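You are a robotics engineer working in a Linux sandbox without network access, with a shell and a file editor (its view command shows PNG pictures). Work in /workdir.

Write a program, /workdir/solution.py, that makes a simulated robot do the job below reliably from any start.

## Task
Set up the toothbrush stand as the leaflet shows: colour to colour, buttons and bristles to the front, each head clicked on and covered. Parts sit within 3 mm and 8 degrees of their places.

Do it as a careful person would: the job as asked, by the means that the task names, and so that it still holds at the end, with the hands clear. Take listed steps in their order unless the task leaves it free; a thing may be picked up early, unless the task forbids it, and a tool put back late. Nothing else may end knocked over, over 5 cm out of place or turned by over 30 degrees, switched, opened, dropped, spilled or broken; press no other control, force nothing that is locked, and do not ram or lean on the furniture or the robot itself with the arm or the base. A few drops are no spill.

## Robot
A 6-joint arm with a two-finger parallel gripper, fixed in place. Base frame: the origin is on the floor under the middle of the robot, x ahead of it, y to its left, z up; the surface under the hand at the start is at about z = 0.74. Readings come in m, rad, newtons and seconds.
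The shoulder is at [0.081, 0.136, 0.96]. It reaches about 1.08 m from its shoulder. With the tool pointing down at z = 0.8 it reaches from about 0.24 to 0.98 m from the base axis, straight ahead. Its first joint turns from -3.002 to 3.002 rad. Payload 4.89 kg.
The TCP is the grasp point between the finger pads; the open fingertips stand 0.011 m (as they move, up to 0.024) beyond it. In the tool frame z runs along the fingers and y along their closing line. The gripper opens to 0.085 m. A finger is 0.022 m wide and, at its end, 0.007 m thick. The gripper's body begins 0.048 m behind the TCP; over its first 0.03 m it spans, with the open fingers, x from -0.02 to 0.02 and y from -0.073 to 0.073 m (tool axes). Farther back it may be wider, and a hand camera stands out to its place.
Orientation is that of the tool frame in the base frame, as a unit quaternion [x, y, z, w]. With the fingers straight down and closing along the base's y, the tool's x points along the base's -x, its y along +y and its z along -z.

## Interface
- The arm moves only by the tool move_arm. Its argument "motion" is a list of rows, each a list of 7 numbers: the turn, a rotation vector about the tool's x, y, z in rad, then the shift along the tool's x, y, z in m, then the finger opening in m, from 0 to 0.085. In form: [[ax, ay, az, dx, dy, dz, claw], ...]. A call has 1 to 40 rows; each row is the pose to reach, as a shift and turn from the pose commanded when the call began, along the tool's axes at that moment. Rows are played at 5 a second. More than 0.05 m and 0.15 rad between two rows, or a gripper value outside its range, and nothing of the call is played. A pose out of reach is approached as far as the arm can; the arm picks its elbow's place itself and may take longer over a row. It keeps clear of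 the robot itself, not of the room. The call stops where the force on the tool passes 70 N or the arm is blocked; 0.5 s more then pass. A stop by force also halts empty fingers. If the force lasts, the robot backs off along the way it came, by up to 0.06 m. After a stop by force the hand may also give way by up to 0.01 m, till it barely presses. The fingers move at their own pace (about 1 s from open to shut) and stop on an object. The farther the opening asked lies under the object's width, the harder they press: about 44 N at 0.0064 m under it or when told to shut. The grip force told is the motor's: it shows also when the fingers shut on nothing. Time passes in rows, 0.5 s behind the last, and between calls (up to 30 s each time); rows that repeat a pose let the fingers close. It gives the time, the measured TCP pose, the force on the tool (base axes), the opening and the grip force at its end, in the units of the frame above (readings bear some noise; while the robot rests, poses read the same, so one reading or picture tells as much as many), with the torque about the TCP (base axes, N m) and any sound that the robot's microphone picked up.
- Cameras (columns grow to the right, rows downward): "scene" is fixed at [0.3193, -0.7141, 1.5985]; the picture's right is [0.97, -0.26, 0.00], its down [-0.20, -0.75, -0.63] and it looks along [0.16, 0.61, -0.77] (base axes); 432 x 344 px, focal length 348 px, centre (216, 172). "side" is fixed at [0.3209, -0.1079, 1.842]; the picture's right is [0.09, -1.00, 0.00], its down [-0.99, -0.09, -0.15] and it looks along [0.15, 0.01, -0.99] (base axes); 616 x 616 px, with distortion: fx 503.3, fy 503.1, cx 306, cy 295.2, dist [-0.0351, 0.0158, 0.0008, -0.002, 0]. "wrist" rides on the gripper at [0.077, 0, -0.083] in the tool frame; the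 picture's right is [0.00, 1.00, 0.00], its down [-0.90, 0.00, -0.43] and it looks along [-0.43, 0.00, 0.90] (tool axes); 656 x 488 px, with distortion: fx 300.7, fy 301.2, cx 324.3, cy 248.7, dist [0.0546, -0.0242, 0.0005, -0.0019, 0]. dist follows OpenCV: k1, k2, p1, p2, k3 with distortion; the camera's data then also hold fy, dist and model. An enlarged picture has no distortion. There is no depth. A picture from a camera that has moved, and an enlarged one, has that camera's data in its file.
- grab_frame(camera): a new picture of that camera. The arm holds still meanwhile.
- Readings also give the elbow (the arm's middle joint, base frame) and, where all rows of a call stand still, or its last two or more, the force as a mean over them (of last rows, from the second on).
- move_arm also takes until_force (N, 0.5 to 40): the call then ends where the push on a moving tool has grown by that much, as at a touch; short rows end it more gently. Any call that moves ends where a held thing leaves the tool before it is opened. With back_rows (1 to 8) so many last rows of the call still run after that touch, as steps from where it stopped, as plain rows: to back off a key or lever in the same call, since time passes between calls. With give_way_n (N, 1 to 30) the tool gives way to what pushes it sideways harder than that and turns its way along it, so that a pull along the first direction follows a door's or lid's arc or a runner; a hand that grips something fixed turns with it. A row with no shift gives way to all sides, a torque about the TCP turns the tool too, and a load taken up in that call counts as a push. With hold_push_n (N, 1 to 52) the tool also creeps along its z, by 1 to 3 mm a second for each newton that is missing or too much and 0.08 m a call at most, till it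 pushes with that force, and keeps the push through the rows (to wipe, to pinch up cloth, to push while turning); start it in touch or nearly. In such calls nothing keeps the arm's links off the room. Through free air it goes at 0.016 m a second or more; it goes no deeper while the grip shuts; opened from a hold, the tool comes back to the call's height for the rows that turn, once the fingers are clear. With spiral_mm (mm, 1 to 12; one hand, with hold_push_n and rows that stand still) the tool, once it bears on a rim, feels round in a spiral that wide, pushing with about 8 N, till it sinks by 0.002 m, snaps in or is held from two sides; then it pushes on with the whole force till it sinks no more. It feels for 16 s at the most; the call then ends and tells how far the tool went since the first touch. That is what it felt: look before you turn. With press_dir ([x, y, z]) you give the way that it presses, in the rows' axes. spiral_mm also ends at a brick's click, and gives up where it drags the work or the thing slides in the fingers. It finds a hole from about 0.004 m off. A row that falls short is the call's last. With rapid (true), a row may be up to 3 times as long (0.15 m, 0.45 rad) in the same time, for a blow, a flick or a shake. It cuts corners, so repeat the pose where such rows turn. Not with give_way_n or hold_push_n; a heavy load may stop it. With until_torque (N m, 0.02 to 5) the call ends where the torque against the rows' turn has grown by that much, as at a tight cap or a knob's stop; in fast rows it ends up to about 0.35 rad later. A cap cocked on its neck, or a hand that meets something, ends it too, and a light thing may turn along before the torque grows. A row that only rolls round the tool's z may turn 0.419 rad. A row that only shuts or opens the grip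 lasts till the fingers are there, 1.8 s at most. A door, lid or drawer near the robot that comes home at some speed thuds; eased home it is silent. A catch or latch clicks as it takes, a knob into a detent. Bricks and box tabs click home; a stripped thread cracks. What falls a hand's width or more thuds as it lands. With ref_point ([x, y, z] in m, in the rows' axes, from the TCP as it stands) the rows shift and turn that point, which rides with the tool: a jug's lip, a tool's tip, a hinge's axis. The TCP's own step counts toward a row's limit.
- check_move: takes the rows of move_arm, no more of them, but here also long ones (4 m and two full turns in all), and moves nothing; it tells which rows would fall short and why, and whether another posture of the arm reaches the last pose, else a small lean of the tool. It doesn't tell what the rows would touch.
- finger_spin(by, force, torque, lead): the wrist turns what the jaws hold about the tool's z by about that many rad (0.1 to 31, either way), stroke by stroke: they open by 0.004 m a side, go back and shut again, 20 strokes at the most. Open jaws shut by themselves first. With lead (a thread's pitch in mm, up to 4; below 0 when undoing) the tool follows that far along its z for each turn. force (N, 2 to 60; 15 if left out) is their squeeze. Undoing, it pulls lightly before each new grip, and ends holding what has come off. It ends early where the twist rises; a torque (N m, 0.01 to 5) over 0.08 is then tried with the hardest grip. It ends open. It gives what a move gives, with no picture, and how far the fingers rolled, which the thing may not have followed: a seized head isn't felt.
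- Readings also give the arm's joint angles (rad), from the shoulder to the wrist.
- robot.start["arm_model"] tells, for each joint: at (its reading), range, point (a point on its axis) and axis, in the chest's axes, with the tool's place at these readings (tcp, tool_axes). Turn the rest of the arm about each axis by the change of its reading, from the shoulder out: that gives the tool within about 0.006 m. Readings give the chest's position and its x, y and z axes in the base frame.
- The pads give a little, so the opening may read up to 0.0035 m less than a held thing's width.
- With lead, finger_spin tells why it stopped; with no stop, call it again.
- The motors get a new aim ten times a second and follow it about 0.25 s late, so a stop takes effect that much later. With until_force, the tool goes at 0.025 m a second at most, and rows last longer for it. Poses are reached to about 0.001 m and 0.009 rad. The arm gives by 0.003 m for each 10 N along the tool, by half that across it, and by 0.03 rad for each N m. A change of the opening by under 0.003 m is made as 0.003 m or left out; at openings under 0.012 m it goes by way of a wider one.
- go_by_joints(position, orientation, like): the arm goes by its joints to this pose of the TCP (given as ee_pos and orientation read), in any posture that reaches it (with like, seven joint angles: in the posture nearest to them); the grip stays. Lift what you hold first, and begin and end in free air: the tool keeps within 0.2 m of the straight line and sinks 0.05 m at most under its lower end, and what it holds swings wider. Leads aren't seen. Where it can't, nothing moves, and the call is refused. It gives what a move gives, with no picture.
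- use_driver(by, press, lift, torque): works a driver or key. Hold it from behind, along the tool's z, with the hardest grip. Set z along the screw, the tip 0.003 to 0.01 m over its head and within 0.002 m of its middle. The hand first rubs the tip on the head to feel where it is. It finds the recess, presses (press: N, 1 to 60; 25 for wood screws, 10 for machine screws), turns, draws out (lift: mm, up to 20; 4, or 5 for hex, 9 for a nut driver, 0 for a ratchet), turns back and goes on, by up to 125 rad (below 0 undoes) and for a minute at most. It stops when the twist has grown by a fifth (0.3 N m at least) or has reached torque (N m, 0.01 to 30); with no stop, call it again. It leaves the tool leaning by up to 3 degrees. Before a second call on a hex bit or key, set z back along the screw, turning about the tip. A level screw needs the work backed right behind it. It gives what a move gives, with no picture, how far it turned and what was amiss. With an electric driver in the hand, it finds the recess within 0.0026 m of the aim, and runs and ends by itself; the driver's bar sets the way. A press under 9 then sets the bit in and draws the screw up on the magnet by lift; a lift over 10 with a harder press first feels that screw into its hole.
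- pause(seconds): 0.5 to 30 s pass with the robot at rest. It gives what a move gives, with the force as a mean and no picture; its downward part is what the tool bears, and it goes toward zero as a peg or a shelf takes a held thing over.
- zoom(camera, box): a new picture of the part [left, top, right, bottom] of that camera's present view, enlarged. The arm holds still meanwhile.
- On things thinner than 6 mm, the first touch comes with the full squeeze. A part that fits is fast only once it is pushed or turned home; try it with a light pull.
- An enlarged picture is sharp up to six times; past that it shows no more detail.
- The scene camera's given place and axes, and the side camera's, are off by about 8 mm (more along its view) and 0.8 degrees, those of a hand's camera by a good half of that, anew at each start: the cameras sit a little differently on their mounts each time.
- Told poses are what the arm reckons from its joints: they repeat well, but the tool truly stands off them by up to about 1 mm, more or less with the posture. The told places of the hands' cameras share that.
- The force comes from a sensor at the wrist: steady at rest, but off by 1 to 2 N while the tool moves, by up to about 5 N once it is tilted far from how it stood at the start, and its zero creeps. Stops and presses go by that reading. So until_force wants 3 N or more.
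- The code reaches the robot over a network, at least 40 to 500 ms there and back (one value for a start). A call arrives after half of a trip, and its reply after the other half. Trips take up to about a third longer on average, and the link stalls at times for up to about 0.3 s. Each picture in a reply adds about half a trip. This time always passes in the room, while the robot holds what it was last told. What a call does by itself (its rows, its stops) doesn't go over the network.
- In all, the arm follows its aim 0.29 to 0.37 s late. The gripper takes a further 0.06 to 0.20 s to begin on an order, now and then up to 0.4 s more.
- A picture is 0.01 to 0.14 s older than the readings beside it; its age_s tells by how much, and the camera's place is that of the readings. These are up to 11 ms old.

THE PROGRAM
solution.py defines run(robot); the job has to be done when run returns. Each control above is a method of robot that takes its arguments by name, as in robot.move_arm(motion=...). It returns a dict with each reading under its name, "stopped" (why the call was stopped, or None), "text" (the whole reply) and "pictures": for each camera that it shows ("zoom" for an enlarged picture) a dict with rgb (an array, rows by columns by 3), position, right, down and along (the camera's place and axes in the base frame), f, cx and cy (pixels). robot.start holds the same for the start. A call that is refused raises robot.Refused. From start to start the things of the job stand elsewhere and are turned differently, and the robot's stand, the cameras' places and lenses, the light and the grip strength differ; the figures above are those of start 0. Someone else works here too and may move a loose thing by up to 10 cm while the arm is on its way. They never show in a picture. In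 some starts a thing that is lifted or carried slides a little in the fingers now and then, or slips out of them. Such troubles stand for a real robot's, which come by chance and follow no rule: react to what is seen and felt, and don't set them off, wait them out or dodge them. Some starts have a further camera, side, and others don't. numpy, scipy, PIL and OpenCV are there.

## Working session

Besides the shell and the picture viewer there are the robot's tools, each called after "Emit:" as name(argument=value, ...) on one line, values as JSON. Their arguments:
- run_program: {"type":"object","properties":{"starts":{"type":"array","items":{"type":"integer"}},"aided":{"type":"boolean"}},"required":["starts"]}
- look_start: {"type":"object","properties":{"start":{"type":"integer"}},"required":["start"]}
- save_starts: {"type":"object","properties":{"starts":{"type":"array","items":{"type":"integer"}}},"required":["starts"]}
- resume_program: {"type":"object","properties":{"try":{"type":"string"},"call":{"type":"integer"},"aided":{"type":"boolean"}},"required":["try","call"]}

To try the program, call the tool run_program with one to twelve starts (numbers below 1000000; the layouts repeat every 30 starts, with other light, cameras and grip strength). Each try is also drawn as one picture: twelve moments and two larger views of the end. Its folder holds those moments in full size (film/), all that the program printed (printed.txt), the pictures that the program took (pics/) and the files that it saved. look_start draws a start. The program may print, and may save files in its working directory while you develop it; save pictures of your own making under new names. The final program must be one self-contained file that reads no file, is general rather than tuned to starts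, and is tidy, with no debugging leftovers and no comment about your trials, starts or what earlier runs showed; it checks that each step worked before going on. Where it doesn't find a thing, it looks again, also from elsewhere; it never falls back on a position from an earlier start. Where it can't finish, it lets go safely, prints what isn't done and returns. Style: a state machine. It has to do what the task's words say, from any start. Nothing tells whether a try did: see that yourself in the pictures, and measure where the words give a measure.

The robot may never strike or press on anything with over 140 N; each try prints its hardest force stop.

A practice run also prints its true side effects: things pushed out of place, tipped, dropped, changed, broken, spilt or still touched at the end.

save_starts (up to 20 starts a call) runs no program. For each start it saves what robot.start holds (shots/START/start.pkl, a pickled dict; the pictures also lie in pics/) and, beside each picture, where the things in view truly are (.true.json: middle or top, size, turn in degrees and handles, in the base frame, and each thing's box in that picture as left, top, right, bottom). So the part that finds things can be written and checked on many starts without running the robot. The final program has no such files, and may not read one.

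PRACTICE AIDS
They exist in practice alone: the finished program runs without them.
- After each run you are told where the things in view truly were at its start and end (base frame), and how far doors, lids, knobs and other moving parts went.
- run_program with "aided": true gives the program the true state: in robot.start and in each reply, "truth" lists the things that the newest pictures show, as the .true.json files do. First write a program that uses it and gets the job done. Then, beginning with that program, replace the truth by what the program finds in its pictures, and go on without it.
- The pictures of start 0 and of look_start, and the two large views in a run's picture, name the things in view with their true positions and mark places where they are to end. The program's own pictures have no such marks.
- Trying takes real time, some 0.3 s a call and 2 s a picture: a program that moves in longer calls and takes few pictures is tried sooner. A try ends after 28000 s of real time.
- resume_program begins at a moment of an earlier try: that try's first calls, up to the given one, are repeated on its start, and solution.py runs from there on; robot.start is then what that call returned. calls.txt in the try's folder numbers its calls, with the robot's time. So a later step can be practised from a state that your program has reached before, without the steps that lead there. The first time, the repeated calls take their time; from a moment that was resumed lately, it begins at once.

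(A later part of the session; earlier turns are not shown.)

```bash
cd /workdir && cat dev/p3_*.py dev/p5_*.py
```

```text
# ------------------------------------------------------------------ the arm

class Trouble(Exception):
    """A step didn't work as planned."""


def tool_axes(azimuth, tilt=0.0):
    """Fingers down and leaning by tilt towards azimuth, which is where the camera looks."""
    return about_z(azimuth) @ rotation([0, -tilt, 0]) @ np.diag([-1.0, 1.0, -1.0])


def azimuth_of(tool):
    return heading(tool.R[:, 1]) - np.pi / 2


class Linkage:
    """The arm's links in its elbow-up posture."""
    LEAST_SPAN, ROLL_LIMIT = 0.21, 2.92

    def __init__(self, start):
        model = start["arm_model"]
        point, axis, tcp = (np.array(model[k], float) for k in ("point", "axis", "tcp"))
        side = axis[1]
        self.base = np.array(start["chest position"]) + [point[0][0], point[0][1], point[1][2]]
        self.upper, self.fore = (np.linalg.norm(np.cross(point[b] - point[a], side)) for a, b in ((1, 3), (3, 4)))
        self.offset = (point[5] - point[0]) @ side
        self.wrist = abs((point[6] - point[5]) @ axis[5])
        self.hand = abs((tcp - point[5]) @ axis[6])

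    def solve(self, tool):
        """The first joint's angle, the last one's, the span of the two long links, and the wrist's points."""
        x, _, z = tool.R.T
        centre = tool.t - self.hand * z
        away = centre - self.base
        pan = heading(away) - np.arcsin(min(self.offset / np.hypot(*away[:2]), 1))
        side = about_z(pan)[:, 1]
        ahead = unit(np.cross(z, side))
        corner = centre - self.wrist * ahead
        end = corner - self.offset * side
        roll = np.arctan2(z @ np.cross(x, ahead), -x @ ahead)
        return pan, roll, np.linalg.norm(end - self.base), (centre, corner, end, side)

    def reaches(self, tool):
        _, roll, span, _ = self.solve(tool)
        return abs(roll) < self.ROLL_LIMIT and self.LEAST_SPAN < span < self.upper + self.fore - 0.008

    def ceiling(self, tool):
        """The greatest height at which the tool can stand over this place; 0 if at none."""
        end = self.solve(tool)[3][2] - self.base
        room = (self.upper + self.fore - 0.009) ** 2 - end[0] ** 2 - end[1] ** 2
        return tool.t[2] - end[2] + np.sqrt(room) if room > 0 else 0.0

    def undersides(self, tool):
        """Points on the lower halves of the wrist's housings and the forearm."""
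        _, _, span, (centre, corner, end, side) = self.solve(tool)
        along = unit(end - self.base)
        k = (self.upper ** 2 - self.fore ** 2 + span ** 2) / (2 * span)
        elbow = self.base + k * along + np.sqrt(max(self.upper ** 2 - k * k, 0)) * np.cross(along, side)
        back = unit(corner - centre)
        spine = np.vstack([np.linspace(centre - 0.015 * back, corner + 0.02 * back, 6),
                           np.linspace(corner + 0.015 * side, end - 0.02 * side, 7), np.linspace(end, elbow, 12)])
        shell = np.vstack([ring(-0.046, 0, count=1), ring(-0.033, 0.033, count=6), ring(0, 0.046, count=6)])
        return (spine[:, None] + shell).reshape(-1, 3)

    def between(self, a, b, count):
        """Poses from a to b, rolling the way round that the last joint allows."""
        ends = []
        for tool in (a, b):
            pan, roll = self.solve(tool)[:2]
            ends.append(pan - roll + wrap(azimuth_of(tool) - pan + roll))
        first = about_z(-ends[0]) @ a.R
        rest = turn_of(first.T @ about_z(-ends[1]) @ b.R)
        count = max(count, int(abs(ends[1] - ends[0]) / 0.25) + 2)
        return [Pose(a.t + s * (b.t - a.t), about_z(ends[0] + s * (ends[1] - ends[0])) @ first @ rotation(s * rest))
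                for s in np.linspace(0, 1, count)]


class Obstacles:
    """Upright blocks with rounded corners: rows of x, y, yaw, half length, half width, radius, top, play.

    play is the room left round a block on the way past, as a loose thing may have been moved.
    """

    def __init__(self, rows):
        self.rows = np.array(rows, float).reshape(-1, 8)

    def gaps(self, points, reach):
        """Level distances from the points to the blocks near them, and those blocks."""
        rows, middle = self.rows, points[:, :2].mean(0)
        spread = np.linalg.norm(points[:, :2] - middle, axis=1).max()
        rows = rows[np.linalg.norm(rows[:, :2] - middle, axis=1) < spread + reach + rows[:, 3:6].sum(1)]
        dx, dy = points[:, :1] - rows[:, 0], points[:, 1:2] - rows[:, 1]
        c, s = np.cos(rows[:, 2]), np.sin(rows[:, 2])
        u, v = abs(c * dx + s * dy) - rows[:, 3], abs(c * dy - s * dx) - rows[:, 4]
        return np.hypot(np.maximum(u, 0), np.maximum(v, 0)) + np.minimum(np.maximum(u, v), 0) - rows[:, 5], rows

    def clearance(self, points, most=0.03):
        """The least distance from the points to any block; below 0 inside one."""
        gap, rows = self.gaps(points, most)
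        over = points[:, 2:] - rows[:, 6]
        distance = np.hypot(np.maximum(gap, 0), np.maximum(over, 0)) + np.minimum(np.maximum(gap, over), 0)
        return float(distance.min(initial=most))

    def elbow_room(self, points, over):
        """For each point, the level distance to the nearest block that is higher than over."""
        gap, rows = self.gaps(points, 1.0)
        return gap[:, rows[:, 6] > over].min(1, initial=1.0)

    def rise(self, points, room, wary=False):
        """How far the points have to rise to clear all blocks by room (below 0: may sink)."""
        gap, rows = self.gaps(points, room + 0.12 * wary)
        near = gap < room + rows[:, 7] * wary
        return float((rows[:, 6] + room - points[:, 2:])[near].max(initial=-1))


def blocks_of(part, play=0.1):
    """Obstacle rows for a part."""
    pose, sections = part.pose, part.shape.sections
    if part.fallen:
        shape = part.shape
        x, y, _ = pose([0, 0, shape.length / 2])
        half, radius = (shape.length / 2, 0) if pose.lean < rad(150) else (0, shape.radius)
        return [(x, y, heading(pose.R[:, 2]), half, shape.radius - radius, radius, pose(shape.points)[:, 2].max(), play)]
    steps = {"handle": [(.014, .014, .118), (.0125, .0125, HANDLE_TOP), (.005, .005, SHAFT_TOP)],
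             "tube": [(.019, .016, .04), (.021, .012, .07), (.0225, .008, .095), (.023, .005, .12)],
             "head": [(.008, .008, HEAD_TOP)]}.get(part.kind, [(part.shape.radius,) * 2 + (sections[-1, 0],)])
    if part.period and not part.yaw_known:
        steps = [(a, a, z) for a, _, z in steps]
    return [(*pose([0, 0, z])[:2], pose.yaw, a - b, 0, b, pose([0, 0, z])[2], play) for a, b, z in steps]


class Arm:
    """Moves the tool through base-frame poses and takes pictures.

    The rows count from the commanded pose, which no reading tells: aim follows it.
    """
    OPEN = 0.085

    def __init__(self, robot):
        self.robot, self.reply = robot, robot.start
        self.links, self.rig = Linkage(robot.start), Rig(robot.start)
        self.aim, self.asked, self.clicks = self.pose, self.OPEN, 0

    @property
    def pose(self):
        return Pose(self.reply["ee_pos"], Rotation.from_quat(self.reply["orientation"]).as_matrix())

    @property
    def opening(self):
        return self.reply["grip_width"]

    @property
    def squeeze(self):
        return self.reply["gripper_force"]

    @property
    def push(self):
        """The upward force on the tool."""
        return self.reply["force"][2]

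    def play(self, poses, **options):
        """One call through those poses. Returns why it was stopped, or None."""
        back = self.aim.inverse()
        rows = [[*map(float, turn_of((back @ p).R)), *map(float, (back @ p).t), float(self.asked)] for p in poses]
        self.reply = self.robot.move_arm(motion=rows, **options)
        heard = self.reply["text"].partition("heard:")[2].partition("\n")[0]
        self.clicks += "snap" in heard or "click" in heard
        self.aim = self.pose if self.reply["stopped"] else poses[-1]
        dbg('   play', len(rows), options or '', np.round(self.reply["ee_pos"], 4), 'e', ((self.pose.t - poses[-1].t) * 1000).round(1), 'F', self.reply["force"], 'w', self.opening, 'g', self.squeeze, (self.reply["stopped"] or '')[:50], heard)
        return self.reply["stopped"]

    def follow(self, poses, step=0.04, **options):
        """Goes through the poses in rows of that length at most. Returns why it was stopped, or None."""
        path = [self.aim] + list(poses)
        costs = [max(np.linalg.norm(b.t - a.t) / step, np.linalg.norm(turn_of(a.R.T @ b.R)) / 0.11, 1e-6)
                 for a, b in zip(path, path[1:])]
        marks, rows = np.r_[0, np.cumsum(costs)], []
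        for at in np.linspace(0, marks[-1], int(np.ceil(marks[-1])) + 1)[1:]:
            k = min(np.searchsorted(marks, at) - 1, len(costs) - 1)
            rows.append(path[k].towards(path[k + 1], (at - marks[k]) / costs[k]))
        while rows:
            origin, count = self.aim, 1
            while count < min(len(rows), 38) and np.linalg.norm(turn_of(origin.R.T @ rows[count].R)) < 2.2:
                count += 1
            stopped = self.play(rows[:count] + [rows[count - 1]] * (count == len(rows)), **options)
            if stopped:
                return stopped
            off, way = (np.linalg.norm(self.aim.t - p.t) for p in (self.pose, origin))
            self.aim = self.aim.towards(self.pose, 1 if off > 0.002 else 0.7 if way > 0.06 else 0.35)
            if off > 0.007:
                return "it fell short"
            rows = rows[count:]
        return None

    def move(self, *poses, step=0.04):
        stopped = self.follow(poses, step)
        if stopped:
            raise Trouble(f"the arm was stopped ({stopped})")

    def touch(self, *poses, force=4, step=0.0025):
        """Goes through the poses gently. Returns whether the tool met something on the way."""
        stopped = self.follow(poses, step, until_force=force)
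        if stopped and "left the tool" in stopped:
            raise Trouble("the part has slipped out")
        return bool(stopped)

    def rise(self, height, step=0.02):
        """Straight up by that much, or as far as the arm reaches."""
        here = self.aim
        self.move(here.at_height(max(min(here.t[2] + height, self.links.ceiling(here)), here.t[2])), step=step)

    def press(self, most, lowest):
        """Pushes down till a click is heard, the push has grown by most or the tool is that low, and eases off."""
        rest, clicks = self.push, self.clicks
        while self.clicks == clicks and self.push - rest < most and self.pose.t[2] > lowest:
            if self.play([self.aim.shifted(-0.003 * UP)] * 2):
                break
        for _ in range(8):
            if self.push - rest < 4:
                break
            self.play([self.aim.shifted(np.clip(0.0003 * (self.push - rest), 0.0015, 0.006) * UP)] * 2)

    def set_opening(self, opening):
        self.asked = float(np.clip(opening, 0, self.OPEN))
        self.play([self.aim] * 2)

    def tighten(self):
        """Shuts the fingers a step further if they hardly press."""
        if self.squeeze < 10:
            self.set_opening(self.asked - 0.003)

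    def picture(self, points=None, margin=1.25):
        """A wrist view: the whole of it, or enlarged round those points."""
        if points is None:
            picture = self.robot.grab_frame(camera="wrist")["pictures"]["wrist"]
        else:
            rig = self.rig
            q = (self.pose @ rig.mount()).inverse()(points)
            xy = q[:, :2] / np.maximum(q[:, 2:], 0.02)
            uv = np.clip(rig.f * xy + rig.centre, 0, rig.size)
            half = np.clip((np.ptp(uv, axis=0) * margin / rig.size).max(), 1 / 5.5, 1 / 1.1) * rig.size / 2
            middle = np.clip((uv.min(0) + uv.max(0)) / 2, half, rig.size - half)
            box = [int(round(x)) for x in (*(middle - half), *(middle + half))]
            picture = self.robot.zoom(camera="wrist", box=box)["pictures"]["zoom"]
        return View(picture, self.reply["ee_pos"], self.opening, self.rig)


# ------------------------------------------------------------------ planning

@dataclass
class Grip:
    """A way to hold a part: the TCP's height over its foot, its width there, how far under that the
    jaws are told to shut, their play on each side when open, the tool's turns about the part, and
    the share by which a soft part is flattened."""
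    height: float
    width: float
    squeeze: float
    play: float
    turns: tuple = tuple(range(0, 360, 15))
    cost: float = 0.0
    give: float = 0.0

    @property
    def opening(self):
        return self.width + 2 * self.play


# A handle is held low only where the pads keep off its button; a head and the tube by their flat sides.
GRIPS = {"cup": [Grip(.068, .0552, .004, .008, give=0.015)],
         "floss": [Grip(.048, .0356, .004, .006)],
         "tube": [Grip(.080, .0235, .004, .007, (0, 180), give=0.105), Grip(.100, .0163, .004, .007, (0, 180), 0.008, 0.105)],
         "handle": [Grip(.114, .028, .006, .005, (55, 70, 90, 110, 125, 235, 250, 270, 290, 305)),
                    Grip(.1265, .0274, .006, .005, cost=0.008)],
         "head": [Grip(.062, .0108, .0108, .005, (90, 270))],
         "cover": [Grip(.029, .0252, .004, .006)]}
FALLEN_GRIPS = {"cup": [Grip(.046, .0525, .004, .008), Grip(.02, .050, .004, .005, cost=0.005), Grip(.066, .055, .004, .005, cost=0.005)],
                "floss": [Grip(.028, .0356, .004, .006)],
                "tube": [Grip(.045, .0325, .004, .007), Grip(.014, .0316, .005, .005, cost=0.005)],
                "handle": [Grip(.066, .028, .006, .006), Grip(.04, .028, .006, .005, cost=0.005)],
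                "head": [Grip(.012, .0138, .005, .006)],
                "cover": [Grip(.016, .0252, .004, .006)]}
TIP_ROOM = 0.0025


@dataclass
class Grasp:
    """A grip and the part's pose in the tool's frame.

    axes: how the part is to rest on the table; aside: it goes there first, and not to its place.
    """
    grip: Grip
    held: Pose
    axes: np.ndarray
    aside: bool = False

    def tool(self, pose):
        return pose @ self.held.inverse()


class Planner:
    """Finds grasps, viewpoints and ways that keep the hand and the arm off everything."""
    AMPLE, LEAST = 0.012, 0.0015

    def __init__(self, arm, world):
        self.arm, self.links, self.world = arm, arm.links, world

    def body(self, tool, opening, load=()):
        return np.vstack([tool(hand_points(opening)), self.links.undersides(tool), tool(np.reshape(load, (-1, 3)))])

    def floor(self, tool, opening, obstacles, load=(), room=0.03, wary=True):
        """The least height at which the tool is clear above all that is under it."""
        return tool.t[2] + obstacles.rise(self.body(tool, opening, load), room, wary)

    def above(self, tool, opening, obstacles, load=()):
        """The tool raised clear of all that stands near, as far as the arm reaches."""
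        height = max(self.floor(tool, opening, obstacles, load), tool.t[2] + 0.05)
        return tool.at_height(min(height, self.links.ceiling(tool)))

    def route(self, start, goal, opening, obstacles, load=()):
        """One arch from start to goal, no higher than is safe; None if the arm doesn't reach so high."""
        path = self.links.between(start, goal, int(np.linalg.norm(goal.t - start.t) / 0.03) + 2)
        floors = maximum_filter([self.floor(p, opening, obstacles, load) for p in path], 3)
        floors = np.maximum(floors, [p.t[2] for p in path])
        heights = np.minimum(np.maximum.accumulate(floors), np.maximum.accumulate(floors[::-1])[::-1])
        path = [p.at_height(min(height, self.links.ceiling(p))) for p, height in zip(path, heights)]
        for p, height in zip(path, heights):
            if p.t[2] < height and p.t[2] < self.floor(p, opening, obstacles, load, 0.006, False):
                return None
        return path + [goal]

    def room(self, tool, opening, obstacles):
        """How well the hand fits there: its clearance, less something near the arm's limits; -1 if it doesn't."""
        if not self.links.reaches(tool):
            return -1.0
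        headroom, roll = self.links.ceiling(tool) - tool.t[2], abs(self.links.solve(tool)[1])
        points = self.body(tool, opening)
        if headroom < 0.06 or obstacles.clearance(points, self.AMPLE) < self.LEAST:
            return -1.0
        points[:, 2] = np.maximum(points[:, 2], points[:, 2].min() + 0.008)  # the tips may come near what is under them
        return obstacles.clearance(points, self.AMPLE) - 0.05 * max(0.16 - headroom, 0) - 0.01 * max(roll - 2.7, 0) - 1e-4 * roll

    def hindrance(self, tool, points, obstacles):
        """By how much other things come too near the camera's lines of sight to those points."""
        eye = (tool @ self.arm.rig.mount()).t
        return self.AMPLE - obstacles.clearance(np.vstack([np.linspace(p, eye, 24)[1:-4] for p in points]), self.AMPLE)

    # ---- grasps

    def standing_grasps(self, part, tilt, obstacles):
        """The ways to take a standing part with the tool leaning by tilt degrees: (room, cost, grasp), the best first."""
        marks, options = part.pose(np.outer([0.3, 1], part.shape.height * UP)), []
        for grip in GRIPS[part.kind]:
            for turn, lean in product(grip.turns, {tilt, -tilt}):
                hand = Pose(grip.height * UP, tool_axes(rad(turn), rad(lean)))
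                room = self.room(part.pose @ hand, grip.opening, obstacles)
                if room > -1:
                    cost = grip.cost + 1.5e-4 * tilt + 0.001 * (part.period > np.pi and turn > 180)
                    cost += 0.3 * self.hindrance((part.pose @ hand).shifted(0.08 * UP), marks, obstacles)
                    options.append((room, cost, Grasp(grip, hand.inverse(), about_z(part.pose.yaw))))
        return sorted(options, key=lambda o: o[1] - o[0])

    def fallen_grasps(self, part, obstacles):
        """The ways to take a fallen part, to turn it a quarter turn nearer to upright or only to move it."""
        shape, pose, options = part.shape, part.pose, []
        inverted = pose.lean > rad(150)
        quarter = pose.lean - shape.leans[1 if inverted else 0]
        ways = rad(np.arange(0, 360, 30)) if inverted else [heading(pose.R[:, 2])]
        tilts = [(tilt, quarter) for tilt in (45, 30, 60, 15)] + [(tilt, 0) for tilt in (0, 15, -15, 30, -30, -45)]
        for grip, way, side, (tilt, turn) in product(FALLEN_GRIPS[part.kind], ways, (-1, 1), tilts):
            axes = rotation(-turn * about_z(way)[:, 1]) @ pose.R
            hand = Pose((shape.height - grip.height if inverted else grip.height) * UP,
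                        pose.R.T @ tool_axes(way + np.pi * (side > 0), side * rad(tilt)))
            tips = box((-.011, .011), (-grip.width / 2, grip.width / 2), [fingertip(grip.width)])
            for rest in (pose.R, axes):
                lowest = (shape.set_on(rest, 0, 0, 0) @ hand)(tips)[:, 2].min()
                hand = hand.shifted(rest[2] * max(TIP_ROOM - lowest, 0))
            x, _, z = hand.inverse()(np.vstack([shape.skin, shape.points])).T
            room = self.room(pose @ hand, grip.opening, obstacles)
            if room > -1 and (z > np.where(abs(x) < 0.026, -0.045, -0.068)).all():
                options.append((room, grip.cost + (1.5e-4 * abs(tilt - 45) if turn else 0.012), Grasp(grip, hand.inverse(), axes)))
        return sorted(options, key=lambda o: o[1] - o[0])

    def placing(self, part, grasp, place, obstacles):
        """The best of the part's like poses at that place: (room, pose)."""
        best = (-1.0, None)
        for spin in np.arange(0, 6.28, part.period or rad(15)):
            tool = grasp.tool(place.spun(spin))
            room = self.room(tool, grasp.grip.opening, obstacles)
            if room > best[0] and part.period < 2 * np.pi:
                room -= 0.2 * self.hindrance(tool.shifted(0.05 * UP), [place([0, 0, 0.03])], obstacles)
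            best = max(best, (room, place.spun(spin)), key=lambda b: b[0])
        return best

    def carries(self, part, grasp, pose, obstacles):
        """Whether there is a way from where the part is to that pose."""
        return bool(self.route(grasp.tool(part.pose), grasp.tool(pose), grasp.grip.width, obstacles, grasp.held(part.shape.points)))

    def grasp(self, part, slot):
        """The grasp with the most room where the part stands and at its place, or None."""
        obstacles, place = self.world.obstacles([part]), self.world.place_of(slot)
        best, score = None, -0.5
        for tilt in (0, 15, 30, 45):
            for room, cost, grasp in self.standing_grasps(part, tilt, obstacles):
                if room - cost <= score + 0.001:
                    break
                there, pose = self.placing(part, grasp, place, obstacles)
                if min(room, there) - cost > score and self.carries(part, grasp, pose, obstacles):
                    best, score = grasp, min(room, there) - cost
            if score > 0.008 - 1.5e-4 * (tilt + 15):
                break
        return best

    def detour(self, part):
        """A grasp that takes the part to a free spot of the table, or None."""
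        obstacles = self.world.obstacles([part])
        options = self.fallen_grasps(part, obstacles) if part.fallen else [
            option for tilt in (0, 15, 30, 45) for option in self.standing_grasps(part, tilt, obstacles)[:2]]
        for _, _, grasp in options:
            pose = self.spare_place(part, grasp, part.pose)
            if pose is not None and self.carries(part, grasp, pose, obstacles):
                grasp.aside = True
                return grasp
        return None

    def spare_place(self, part, grasp, now):
        """A pose on a bare spot of the table, near the present one, in which the part can be put down; or None."""
        world, obstacles = self.world, self.world.obstacles([part])
        spots = world.bare[abs(apart(world.bare, [0, 0]) - 0.6) < 0.22]
        for point in world.rack:
            spots = spots[apart(spots, point) > 0.075]
        if not len(spots):
            return None
        free = obstacles.elbow_room(spots, world.table)
        merit = np.minimum(free, 0.14) - 0.15 * apart(spots, now.t) - 0.15 * abs(apart(spots, [0, 0]) - 0.62)
        spots = spots[np.argsort(-merit)][free[np.argsort(-merit)] > 0.035 + part.shape.radius]
        best = (-1.0, None)
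        for _ in range(24):
            if not len(spots) or best[0] > 0.005:
                break
            for turn in rad(np.arange(0, 360, 30)):
                pose = part.shape.set_on(about_z(turn) @ grasp.axes, *spots[0], world.table)
                best = max(best, (self.room(grasp.tool(pose), grasp.grip.opening, obstacles), pose), key=lambda b: b[0])
            spots = spots[apart(spots, spots[0]) > 0.04]
        return best[1]

    # ---- viewpoints

    def viewpoint(self, target, azimuth, tilt, distance, obstacles):
        """The tool with its camera aimed at target, from that far or as much farther as is safe; or None."""
        axes, mount = tool_axes(azimuth, tilt), self.arm.rig.mount()
        sight = axes @ mount.R[:, 2]
        tool = Pose(target - distance * sight - axes @ mount.t, axes)
        for _ in range(6):
            short = self.floor(tool, Arm.OPEN, obstacles) - tool.t[2]
            if short < 0.001:
                return tool if self.links.reaches(tool) and self.links.ceiling(tool) > tool.t[2] + 0.02 else None
            tool = tool.shifted(sight / sight[2] * short)
        return None

    def vantage(self, part, azimuth):
        """A viewpoint near that azimuth from which nothing hides the part, or None."""
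        everything, others = self.world.obstacles(), self.world.obstacles([part])
        marks = part.pose(np.outer([0.3, 0.6, 1], part.shape.height * UP))
        options = []
        for turn, tilt in product((0, 20, -20, 40, -40), (-10,) if part.fallen else (12, 0, -10)):
            tool = self.viewpoint(marks[1], azimuth + rad(turn), rad(tilt), 0.2, everything)
            if tool is not None:
                options.append((self.hindrance(tool, marks + 0.015 * part.fallen * UP, others) + 1e-4 * (abs(turn) - tilt), tool))
        return min(options, key=lambda o: o[0])[1] if options else None
```

```bash
cd /workdir && cat dev/p6_*.py
```

```text
# ------------------------------------------------------------------ the job

class State(Enum):
    SURVEY = auto()      # look over the table and find everything
    CALIBRATE = auto()   # measure the stand and the camera's mount
    CHOOSE = auto()      # the next place of the leaflet and a part for it
    EXAMINE = auto()     # find how a part rests that may have fallen
    INSPECT = auto()     # find which way the part is turned
    APPROACH = auto()    # go over it and see that all is still where it was
    GRASP = auto()
    SET_DOWN = auto()    # put the part on a free spot of the table
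    CARRY = auto()
    AIM = auto()         # measure the part in the fingers and the place under it
    INSERT = auto()
    CLICK = auto()       # push a head home with the fingers that hold it
    RELEASE = auto()
    VERIFY = auto()      # see that the part sits as it should
    PRESS = auto()       # push a head home with the shut fingers
    REVIEW = auto()      # see that all is still in its place
    RECOVER = auto()
    WITHDRAW = auto()
    REPORT = auto()
    DONE = auto()


# Survey stops: distance and bearing of the TCP, the tool's turn from the bearing and its tilt (degrees).
STOPS = ((.46, -10, 0, 0), (.46, -48, 0, 0), (.70, -42, 0, -5), (.72, -24, 0, -5), (.72, -4, 0, -5), (.70, 20, 0, -5),
         (.46, 32, 0, 0))
FURTHER_STOPS = ((), ((.50, 52, 0, -10), (.38, 12, 0, -18), (.38, -30, 0, -18), (.52, -66, 0, -10), (.62, -14, 0, 0)),
                 ((.66, 22, -80, 0), (.76, -4, -85, 0), (.76, -22, 85, 0), (.66, -50, 80, 0), (.52, -36, 80, 0)))
MOST_TRIES, MOST_TROUBLES, MOST_SURVEYS = 12, 40, 24
AIM_GAP = 0.018
# Where to try next when a part has met the rim of its place: tool x and y.
SEARCH = np.array([(0, 0), (0, 0), (1, 0), (-1, 0), (0, 1), (0, -1), (2, 0), (-2, 0)]) * 0.0007


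class Job:
    """The state machine. Each state is the method of its name, which returns the next state.

    stale: the last survey no longer holds; searches: surveys since a place was last filled.
    """

    def __init__(self, robot):
        self.arm, self.world = Arm(robot), World()
        self.planner = Planner(self.arm, self.world)
        self.slot = self.part = self.plan = self.place = self.views = None
        self.holding = self.calibrated = self.stale = False
        self.surveys = self.searches = self.reviews = self.troubles = self.misses = 0

    def run(self):
        state = State.SURVEY
        while state is not State.DONE:
            dbg('==', state.name, self.slot and self.slot.name, 't', self.arm.reply["clock"])
            try:
                state = getattr(self, state.name.lower())()
            except Exception as trouble:
                print(f"{state.name.lower()}: {trouble}")
                dbg('!! TROUBLE', state.name, trouble if isinstance(trouble, Trouble) else _tb.format_exc())
                self.troubles += 1
                if state is State.WITHDRAW:
                    state = State.REPORT
                else:
                    state = State.RECOVER if self.troubles < MOST_TROUBLES else State.WITHDRAW

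    # ---- moving

    @property
    def carried(self):
        """The pose of the part in the fingers."""
        return self.arm.pose @ self.plan.held

    @property
    def load(self):
        return self.plan.held(self.part.shape.points) if self.holding else ()

    @property
    def obstacles(self):
        return self.world.obstacles([self.part] if self.holding else [])

    def travel(self, goal, opening=None):
        """Over everything to goal. The fingers go to that opening once they are clear."""
        arm = self.arm
        path = self.planner.route(arm.aim, goal, max(arm.asked, opening or 0), self.obstacles, self.load)
        if path is None:
            raise Trouble("there is no clear way")
        if opening is not None and opening > arm.asked and path[0].t[2] > arm.aim.t[2] + 0.002:
            arm.move(path[0])
        arm.asked = arm.asked if opening is None else opening
        arm.move(*path)

    def hover(self, tool, opening=None):
        self.travel(self.planner.above(tool, opening or self.arm.asked, self.obstacles, self.load), opening)

    def clear_of(self, part, tool):
        """The tool, raised till the hand is just over the part."""
        lowest = tool(hand_points(self.arm.asked))[:, 2].min()
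        return tool.shifted(max(part.pose(part.shape.points)[:, 2].max() + 0.008 - lowest, 0) * UP)

    def holds(self):
        self.arm.tighten()
        return self.arm.squeeze > 2 and self.arm.opening > 0.4 * self.plan.grip.width

    def let_go(self):
        """Opens the fingers and draws them up off the part."""
        arm, part = self.arm, self.part
        arm.set_opening(max(self.plan.grip.opening, arm.opening + 0.008))
        self.holding = False
        if arm.squeeze > 5:
            raise Trouble("the fingers don't open")
        arm.rise(self.clear_of(part, arm.aim).t[2] - arm.aim.t[2] + 0.03)

    # ---- looking

    def look_at(self, part, reach):
        """An enlarged view of a standing part, and its fit."""
        corners = part.pose(box(*[(-part.shape.radius - reach, part.shape.radius + reach)] * 2, (0, part.shape.length)))
        view = self.arm.picture(corners, 1.1)
        return view, self.world.locate(part, view, reach)

    def face(self, part, azimuth):
        """Goes to see the part from about that azimuth. Returns whether there is such a viewpoint."""
        tool = self.planner.vantage(part, azimuth)
        if tool is not None:
            self.travel(tool)
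        return tool is not None

    def find_front(self, part, azimuth):
        """Looks at a standing part from that azimuth, and on from all round. Returns whether its turn is sure."""
        part.yaw_known, failures = False, 0
        for step in (120, 120, 60, 120, 120, 60, 0):
            seen_from, azimuth = azimuth, azimuth + rad(step)
            if part.yaw_known or failures == 2 or not self.face(part, seen_from):
                continue
            view, fit = self.look_at(part, 0.008)
            if not fit.good:
                failures += 1
                continue
            part.pose, part.yaw_known = fit.pose, part.kind == "tube"
            if part.kind == "head" and collar_colour(part, view, fit.mask) != part.colour:
                break
            if part.kind != "tube":
                yaw, clear = (button_yaw if part.kind == "handle" else tuft_yaw)(part, view, fit.mask)
                part.pose = part.pose.spun(yaw - part.pose.yaw)
                part.yaw_known = clear > 0.42 and faces(part.pose, FRONT, view) > 0.8
                dbg('   front', np.degrees(wrap(yaw)), clear, faces(part.pose, FRONT, view))
                if clear > 0.3 and abs(wrap(yaw + np.pi / 2 - seen_from)) > rad(10):
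                    azimuth = yaw + np.pi / 2
        return part.yaw_known

    def not_there(self, part):
        self.world.mistaken.append((part.name, part.pose))
        return Trouble(f"the {part.name} can't be made out where it seemed to be")

    def measure_held(self, points):
        """A view of the part in the fingers and of those points. Returns it, and whether the part could be measured."""
        if not self.holds():
            raise Trouble(f"the {self.part.name} has slipped out")
        view = self.arm.picture(np.vstack([self.carried(self.part.shape.points), points]), 1.15)
        fit = fit_held(self.part, self.carried, self.plan.grip.give, view)
        if fit.good:
            self.plan.held = self.arm.pose.inverse() @ fit.pose
        return view, fit.good

    # ---- states: finding

    def survey(self):
        arm, world = self.arm, self.world
        if self.surveys == MOST_SURVEYS:
            return State.WITHDRAW
        self.views = []
        for distance, bearing, turn, tilt in STOPS + FURTHER_STOPS[self.searches % len(FURTHER_STOPS)]:
            tool = Pose(about_z(rad(bearing)) @ [distance, 0, world.table + 0.34], tool_axes(rad(bearing + turn), rad(tilt)))
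            if self.planner.route(arm.aim, tool, Arm.OPEN, self.obstacles):
                self.travel(tool, Arm.OPEN)
                self.views.append(arm.picture())
        self.surveys, self.searches, self.stale = self.surveys + 1, self.searches + 1, False
        if not self.views:
            raise Trouble("no viewpoint can be reached")
        if world.stand is None:
            arm.rig.white = wood_white_point(self.views)
            for view in self.views:
                view.refresh()
        if not (self.calibrated and world.stand_stays(self.views)):
            stand = find_stand(Plan(self.views, world.table))
            if stand is None and world.stand is None:
                return State.SURVEY
            world.move_stand(stand or world.stand)
            self.calibrated = False
        else:
            world.settle_doubts(self.views)
        world.read(self.views)
        return State.CHOOSE if self.calibrated else State.CALIBRATE

    def calibrate(self):
        arm, world, rig = self.arm, self.world, self.arm.rig
        corners = world.stand(box(*zip(-STAND_HALF, STAND_HALF), [STAND_TOP]))
        close, before = [], rig.correction
        for turn, tilt in ((0, 20), (0, -22), (70, 0), (140, -10), (-70, 0), (-140, -10), (-30, 10), (30, -10)):
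            tool = self.planner.viewpoint(corners.mean(0), heading(world.stand.t) + rad(turn), rad(tilt), 0.31, self.obstacles)
            if tool is not None and self.planner.route(arm.aim, tool, Arm.OPEN, self.obstacles):
                self.travel(tool)
                close.append(arm.picture(corners, 1.15))
                if abs(turn) > 60:
                    self.views.append(arm.picture())
        result = calibrate(rig, world.stand, close, [world.stand_mask(view) for view in close])
        dbg('calibrated', len(close), result and (result[0].t, np.degrees(result[0].yaw), result[1]), rig.correction)
        if result is None or result[1] > 0.0005:
            rig.correction = before
            raise Trouble("the stand can't be measured")
        world.move_stand(result[0])
        self.calibrated = True
        white = None if world.placed else white_point(world.stand, close)
        rig.white = rig.white if white is None else white
        for view in self.views:
            view.refresh()
        world.read(self.views)
        return State.CHOOSE

    def choose(self):
        world = self.world
        if self.stale:
            return State.SURVEY
        slot = next((s for s in world.slots if not s.done and s.tries < MOST_TRIES and (not s.base or s.base.done)), None)
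        if slot is None:
            return State.REVIEW
        fitting = [slot.part] if slot.part else [
            p for p in world.known() if p.slot is None and p.kind == slot.kind and p.colour in ("", slot.colour)]
        slot.tries += 1 if fitting else 3
        if not fitting:
            print(f"choose: no part for the {slot.name} is in sight")
            world.upset |= self.searches > 1
            return State.SURVEY
        self.slot, self.part = slot, min(fitting, key=lambda p: apart(p.middle, world.stand.t) + p.fallen + world.mistakes(p, p.pose))
        if self.part.doubtful:
            return State.VERIFY if slot.part else State.EXAMINE
        return State.INSPECT

    def examine(self):
        part, views = self.part, []
        for turn in (0, 90, -90, 180):
            if len(views) < 2 and self.face(part, heading(part.middle) + rad(turn)):
                half = part.shape.length / 2 + 0.02
                views.append(self.arm.picture(part.middle + box((-half, half), (-half, half), [0]), 1.0))
        fit = self.world.examine(part, views) if views else None
        if fit is None or fit.merit < 0.6:
            raise self.not_there(part)
        part.pose, part.doubtful, part.yaw_known = fit.pose, False, False
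        return State.INSPECT

    def inspect(self):
        part = self.part
        if part.period and not (part.fallen or part.yaw_known or self.find_front(part, heading(part.pose.t))):
            raise self.not_there(part)
        return State.APPROACH

    def approach(self):
        world, part = self.world, self.part
        self.plan = not part.fallen and self.planner.grasp(part, self.slot) or self.planner.detour(part)
        if self.plan is None:
            self.slot.tries += 3
            raise Trouble(f"there is no room to take the {part.name}")
        dbg('   plan', self.plan.grip.height, 'aside' * self.plan.aside, 'az', np.degrees(wrap(azimuth_of(self.plan.tool(part.pose)))), 'tilt', 180 - np.degrees(self.plan.tool(part.pose).lean))
        self.hover(self.plan.tool(part.pose), self.plan.grip.opening)
        gone = world.vanished(self.arm.picture(), part.middle)
        if gone:
            raise Trouble(f"the {gone[0].name} isn't where it seemed to be")
        if not part.fallen:
            _, fit = self.look_at(part, 0.008)
            if not fit.good:
                raise self.not_there(part)
            shift, part.pose = apart(fit.pose.t, part.pose.t), fit.pose
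            if part.period and shift > 0.003:
                part.yaw_known = False
                return State.CHOOSE
        return State.GRASP

    # ---- states: moving a part

    def grasp(self):
        arm, part, grip = self.arm, self.part, self.plan.grip
        tool = self.plan.tool(part.pose)
        met = arm.touch(tool.at_height(arm.aim.t[2]), self.clear_of(part, tool), force=6, step=0.015)
        if met or arm.touch(tool, force=5, step=0.005) and arm.pose.t[2] > tool.t[2] + 0.002:
            raise Trouble(f"the fingers met something on the way to the {part.name}")
        arm.set_opening(grip.width - grip.squeeze)
        if not self.holds() or abs(arm.opening - grip.width) > 0.004:
            raise Trouble(f"the fingers didn't shut on the {part.name}")
        held = arm.pose.inverse() @ part.pose
        self.plan.held = held.shifted([0, -held(grip.height * UP)[1], 0])
        depth = part.slot.depth if part.slot else 0
        if part.kind == "head" and not (part.slot or part.fallen):
            self.world.rack.append(part.pose.t)
        self.world.take(part)
        self.holding = True
        arm.rise(0.015 + depth, 0.008)
        return State.SET_DOWN if self.plan.aside else State.CARRY

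    def set_down(self):
        arm, world, part, plan = self.arm, self.world, self.part, self.plan
        place = self.planner.spare_place(part, plan, self.carried)
        if place is None:
            print(f"set_down: there is no free spot for the {part.name}")
            return State.WITHDRAW
        spot = place(part.shape.middle)
        world.bare = world.bare[apart(world.bare, spot) > 0.03]
        self.hover(plan.tool(place))
        view, _ = self.measure_held(ring(0, 0.04) + [*spot[:2], world.table])
        if not world.is_bare(view, spot, solids_of(part, self.carried)):
            raise Trouble(f"the spot for the {part.name} isn't free")
        goal = plan.tool(place)
        arm.move(goal.at_height(arm.aim.t[2]), goal.at_height(min(goal.t[2] + 0.035, arm.aim.t[2])), step=0.025)
        if not arm.touch(goal.shifted(-0.012 * UP)):
            raise Trouble(f"the {part.name} finds no ground")
        part.pose, part.doubtful, part.yaw_known = place, True, False
        self.let_go()
        return State.CHOOSE

    def carry(self):
        _, self.place = self.planner.placing(self.part, self.plan, self.world.place_of(self.slot), self.obstacles)
        if self.place is None:
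            raise Trouble(f"there is no room to put the {self.part.name} in")
        self.hover(self.plan.tool(self.place))
        self.misses = 0
        return State.AIM

    def aim(self):
        arm, world, part, slot = self.arm, self.world, self.part, self.slot
        around = ring(slot.depth, 0.06) if slot.base is None else box((-.02, .02), (-.02, .02), (-.07, 0))
        view, seen = self.measure_held(self.place(around))
        if not seen:
            raise Trouble(f"the {part.name} can't be made out in the fingers")
        solids = solids_of(part, self.carried)
        if slot.base is None:
            fit = fit_edges(stand_edges, world.stand, [view], [.002, .002, 0, 0, 0, .003],
                            [world.stand_mask(view, [part], solids)], (.003, .002, .001, .0006), self.place.t)
            dbg('   stand', (fit.pose(slot.offset) - world.stand(slot.offset)) * 1000, np.degrees(fit.pose.yaw - world.stand.yaw), fit.share, fit.count)
        else:
            fit = world.locate(slot.base.part, view, 0.006, solids)
        if not fit.good:
            raise Trouble(f"the place for the {part.name} isn't where it was")
        self.place = Pose(world.place_of(slot, fit.pose).t, self.place.R)
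        ready = self.plan.tool(self.place).shifted((slot.depth + AIM_GAP) * UP)
        if arm.aim.t[2] < ready.t[2] + 0.012:
            if slot.base is None:
                world.move_stand(fit.pose)
            return State.INSERT
        arm.move(ready.at_height(arm.aim.t[2]), ready, step=0.02)
        return State.AIM

    def insert(self):
        arm, slot = self.arm, self.slot
        goal = self.plan.tool(self.place)
        goal = goal.shifted(about_z(azimuth_of(goal))[:, :2] @ SEARCH[self.misses])
        entry = goal.shifted(self.world.stand.R @ FRONT * 0.7 * COVER_BACK * (slot.kind == "cover"))
        way = [entry.at_height(min(entry.t[2] + slot.depth + 0.007, arm.aim.t[2])), entry.shifted(0.7 * slot.depth * UP),
               goal.shifted(0.4 * slot.depth * UP)]
        for force in (4, 9):
            touched = arm.touch(*way, goal.shifted(-0.004 * UP), force=force)
            way, left = [], self.carried.t[2] - self.place.t[2]
            dbg('   left', left * 1000, touched)
            if left > slot.depth - 0.003:
                break
            if slot.kind == "head":
                return State.CLICK
            if left < 0.0025:
                slot.seated = touched
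                return State.RELEASE
        self.misses += 1
        arm.rise(slot.depth + AIM_GAP - left, 0.01)
        if self.misses == len(SEARCH):
            raise Trouble(f"the {self.part.name} doesn't go in")
        return State.AIM

    def click(self):
        clicks = self.arm.clicks
        self.arm.press(50, self.plan.tool(self.place).t[2] - 0.014)
        self.slot.seated = self.arm.clicks > clicks
        return State.RELEASE

    def release(self):
        self.world.put(self.part, self.slot, self.place)
        self.let_go()
        return State.VERIFY

    # ---- states: checking

    def verify(self):
        world, part, slot = self.world, self.part, self.slot
        place, front = world.place_of(slot), world.stand.yaw + np.pi / 2
        part.doubtful = slot.done = False
        if part.kind == "handle" and self.find_front(part, front):
            return self.judge(place)
        for turn in () if part.kind == "handle" else (None, 0, 60, -60):
            if turn is not None and not self.face(part, front + rad(turn)):
                continue
            view, fit = self.look_at(part, 0.004)
            if part.kind == "head" and not slot.seated and fit.colour > 0.05:
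                height = world.height_over_seat(part, view)
                dbg('   height', height * 1000)
                if 0.002 < height < 0.013:
                    slot.tries += 1
                    return State.PRESS if slot.tries < MOST_TRIES else State.CHOOSE
                if height >= 0.013:
                    part.pose = place.shifted(height * UP)
                    return State.CHOOSE
            if fit.good:
                part.pose = fit.pose
                return self.judge(place)
        part.pose, part.yaw_known, part.doubtful = place, True, True
        raise Trouble(f"the {part.name} can't be made out in its place")

    def judge(self, place):
        """Leaves the part if it sits well within the limits; those widen to the task's own as tries are used up."""
        part, slot = self.part, self.slot
        off = apart(part.middle, place(part.shape.middle) - self.world.stand.R @ [0, COVER_BACK * (part.kind == "cover"), 0])
        angle = max(part.pose.lean, abs(wrap(part.pose.yaw - place.yaw, part.period)) if part.period else 0)
        dbg('   VERIFY', slot.name, 'off', off * 1000, 'lean', np.degrees(part.pose.lean), 'angle', np.degrees(angle), 'seated', slot.seated)
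        slot.done = off < 0.003 and angle < rad(min(4 + slot.tries, 8)) or part.kind == "head" and slot.seated
        if slot.done:
            self.searches = 0
        else:
            print(f"verify: the {slot.name} is off by {off * 1000:.1f} mm and {np.degrees(angle):.0f} degrees")
            part.pose = upright(*part.middle[:2], part.pose.t[2], part.pose.yaw)
        return State.CHOOSE

    def press(self):
        arm, part = self.arm, self.part
        top = self.world.place_of(self.slot)([0, 0.003, HEAD_TOP + fingertip(0)])
        tools = [Pose(top, tool_axes(a)) for a in rad(np.arange(0, 360, 30))]
        tool = max(tools, key=lambda t: self.planner.room(t, 0.0, self.world.obstacles([part])))
        self.hover(tool, 0.0)
        arm.set_opening(0)
        clicks = arm.clicks
        if not arm.touch(tool.shifted(0.02 * UP), tool.shifted(-0.003 * UP), step=0.004):
            raise Trouble(f"the {part.name} can't be felt")
        arm.press(62, top[2] - 0.024)
        self.slot.seated = arm.clicks > clicks
        arm.rise(0.05)
        arm.set_opening(0.04)
        return State.VERIFY

    def review(self):
        world = self.world
        self.reviews += 1
        middle = world.stand(0.09 * UP)
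        for turn in (90, 150, 30) if self.reviews < 4 else ():
            tool = self.planner.viewpoint(middle, world.stand.yaw + rad(turn), rad(10), 0.3, self.obstacles)
            if tool is not None:
                self.travel(tool, Arm.OPEN)
                gone = world.missing(self.arm.picture(), world.placed)
                if gone:
                    self.part, self.slot = gone[0], gone[0].slot
                    self.slot.seated = False
                    return State.VERIFY
        return State.WITHDRAW

    # ---- states: troubles and the end

    def recover(self):
        arm, world, part = self.arm, self.world, self.part
        self.stale = True
        if not self.holding:
            if self.plan and arm.asked < self.plan.grip.opening:
                arm.set_opening(self.plan.grip.opening)
            return State.SURVEY
        if self.holds():
            return State.SET_DOWN
        place = world.place_of(self.slot)
        self.holding = False
        arm.set_opening(self.plan.grip.opening)
        if apart(self.carried.t, place.t) < 0.006:
            world.put(part, self.slot, place)
            world.upset = True
            arm.rise(max(self.clear_of(part, arm.aim).t[2] - arm.aim.t[2] + 0.03, 0.002))
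            return State.VERIFY
        world.lose(part)
        return State.SURVEY

    def withdraw(self):
        arm, part = self.arm, self.part
        if self.holding:
            back = self.plan.tool(part.pose)
            self.hover(back)
            arm.touch(back.shifted(-0.01 * UP), step=0.005)
            self.let_go()
        self.travel(Pose([0.42, 0, self.world.table + 0.38], tool_axes(0)), Arm.OPEN)
        return State.REPORT

    def report(self):
        left = [s.name for s in self.world.slots if not s.done]
        print("Not done: " + ", ".join(left) if left else "The stand is set up.")
        return State.DONE


def run(robot):
    Job(robot).run()
```

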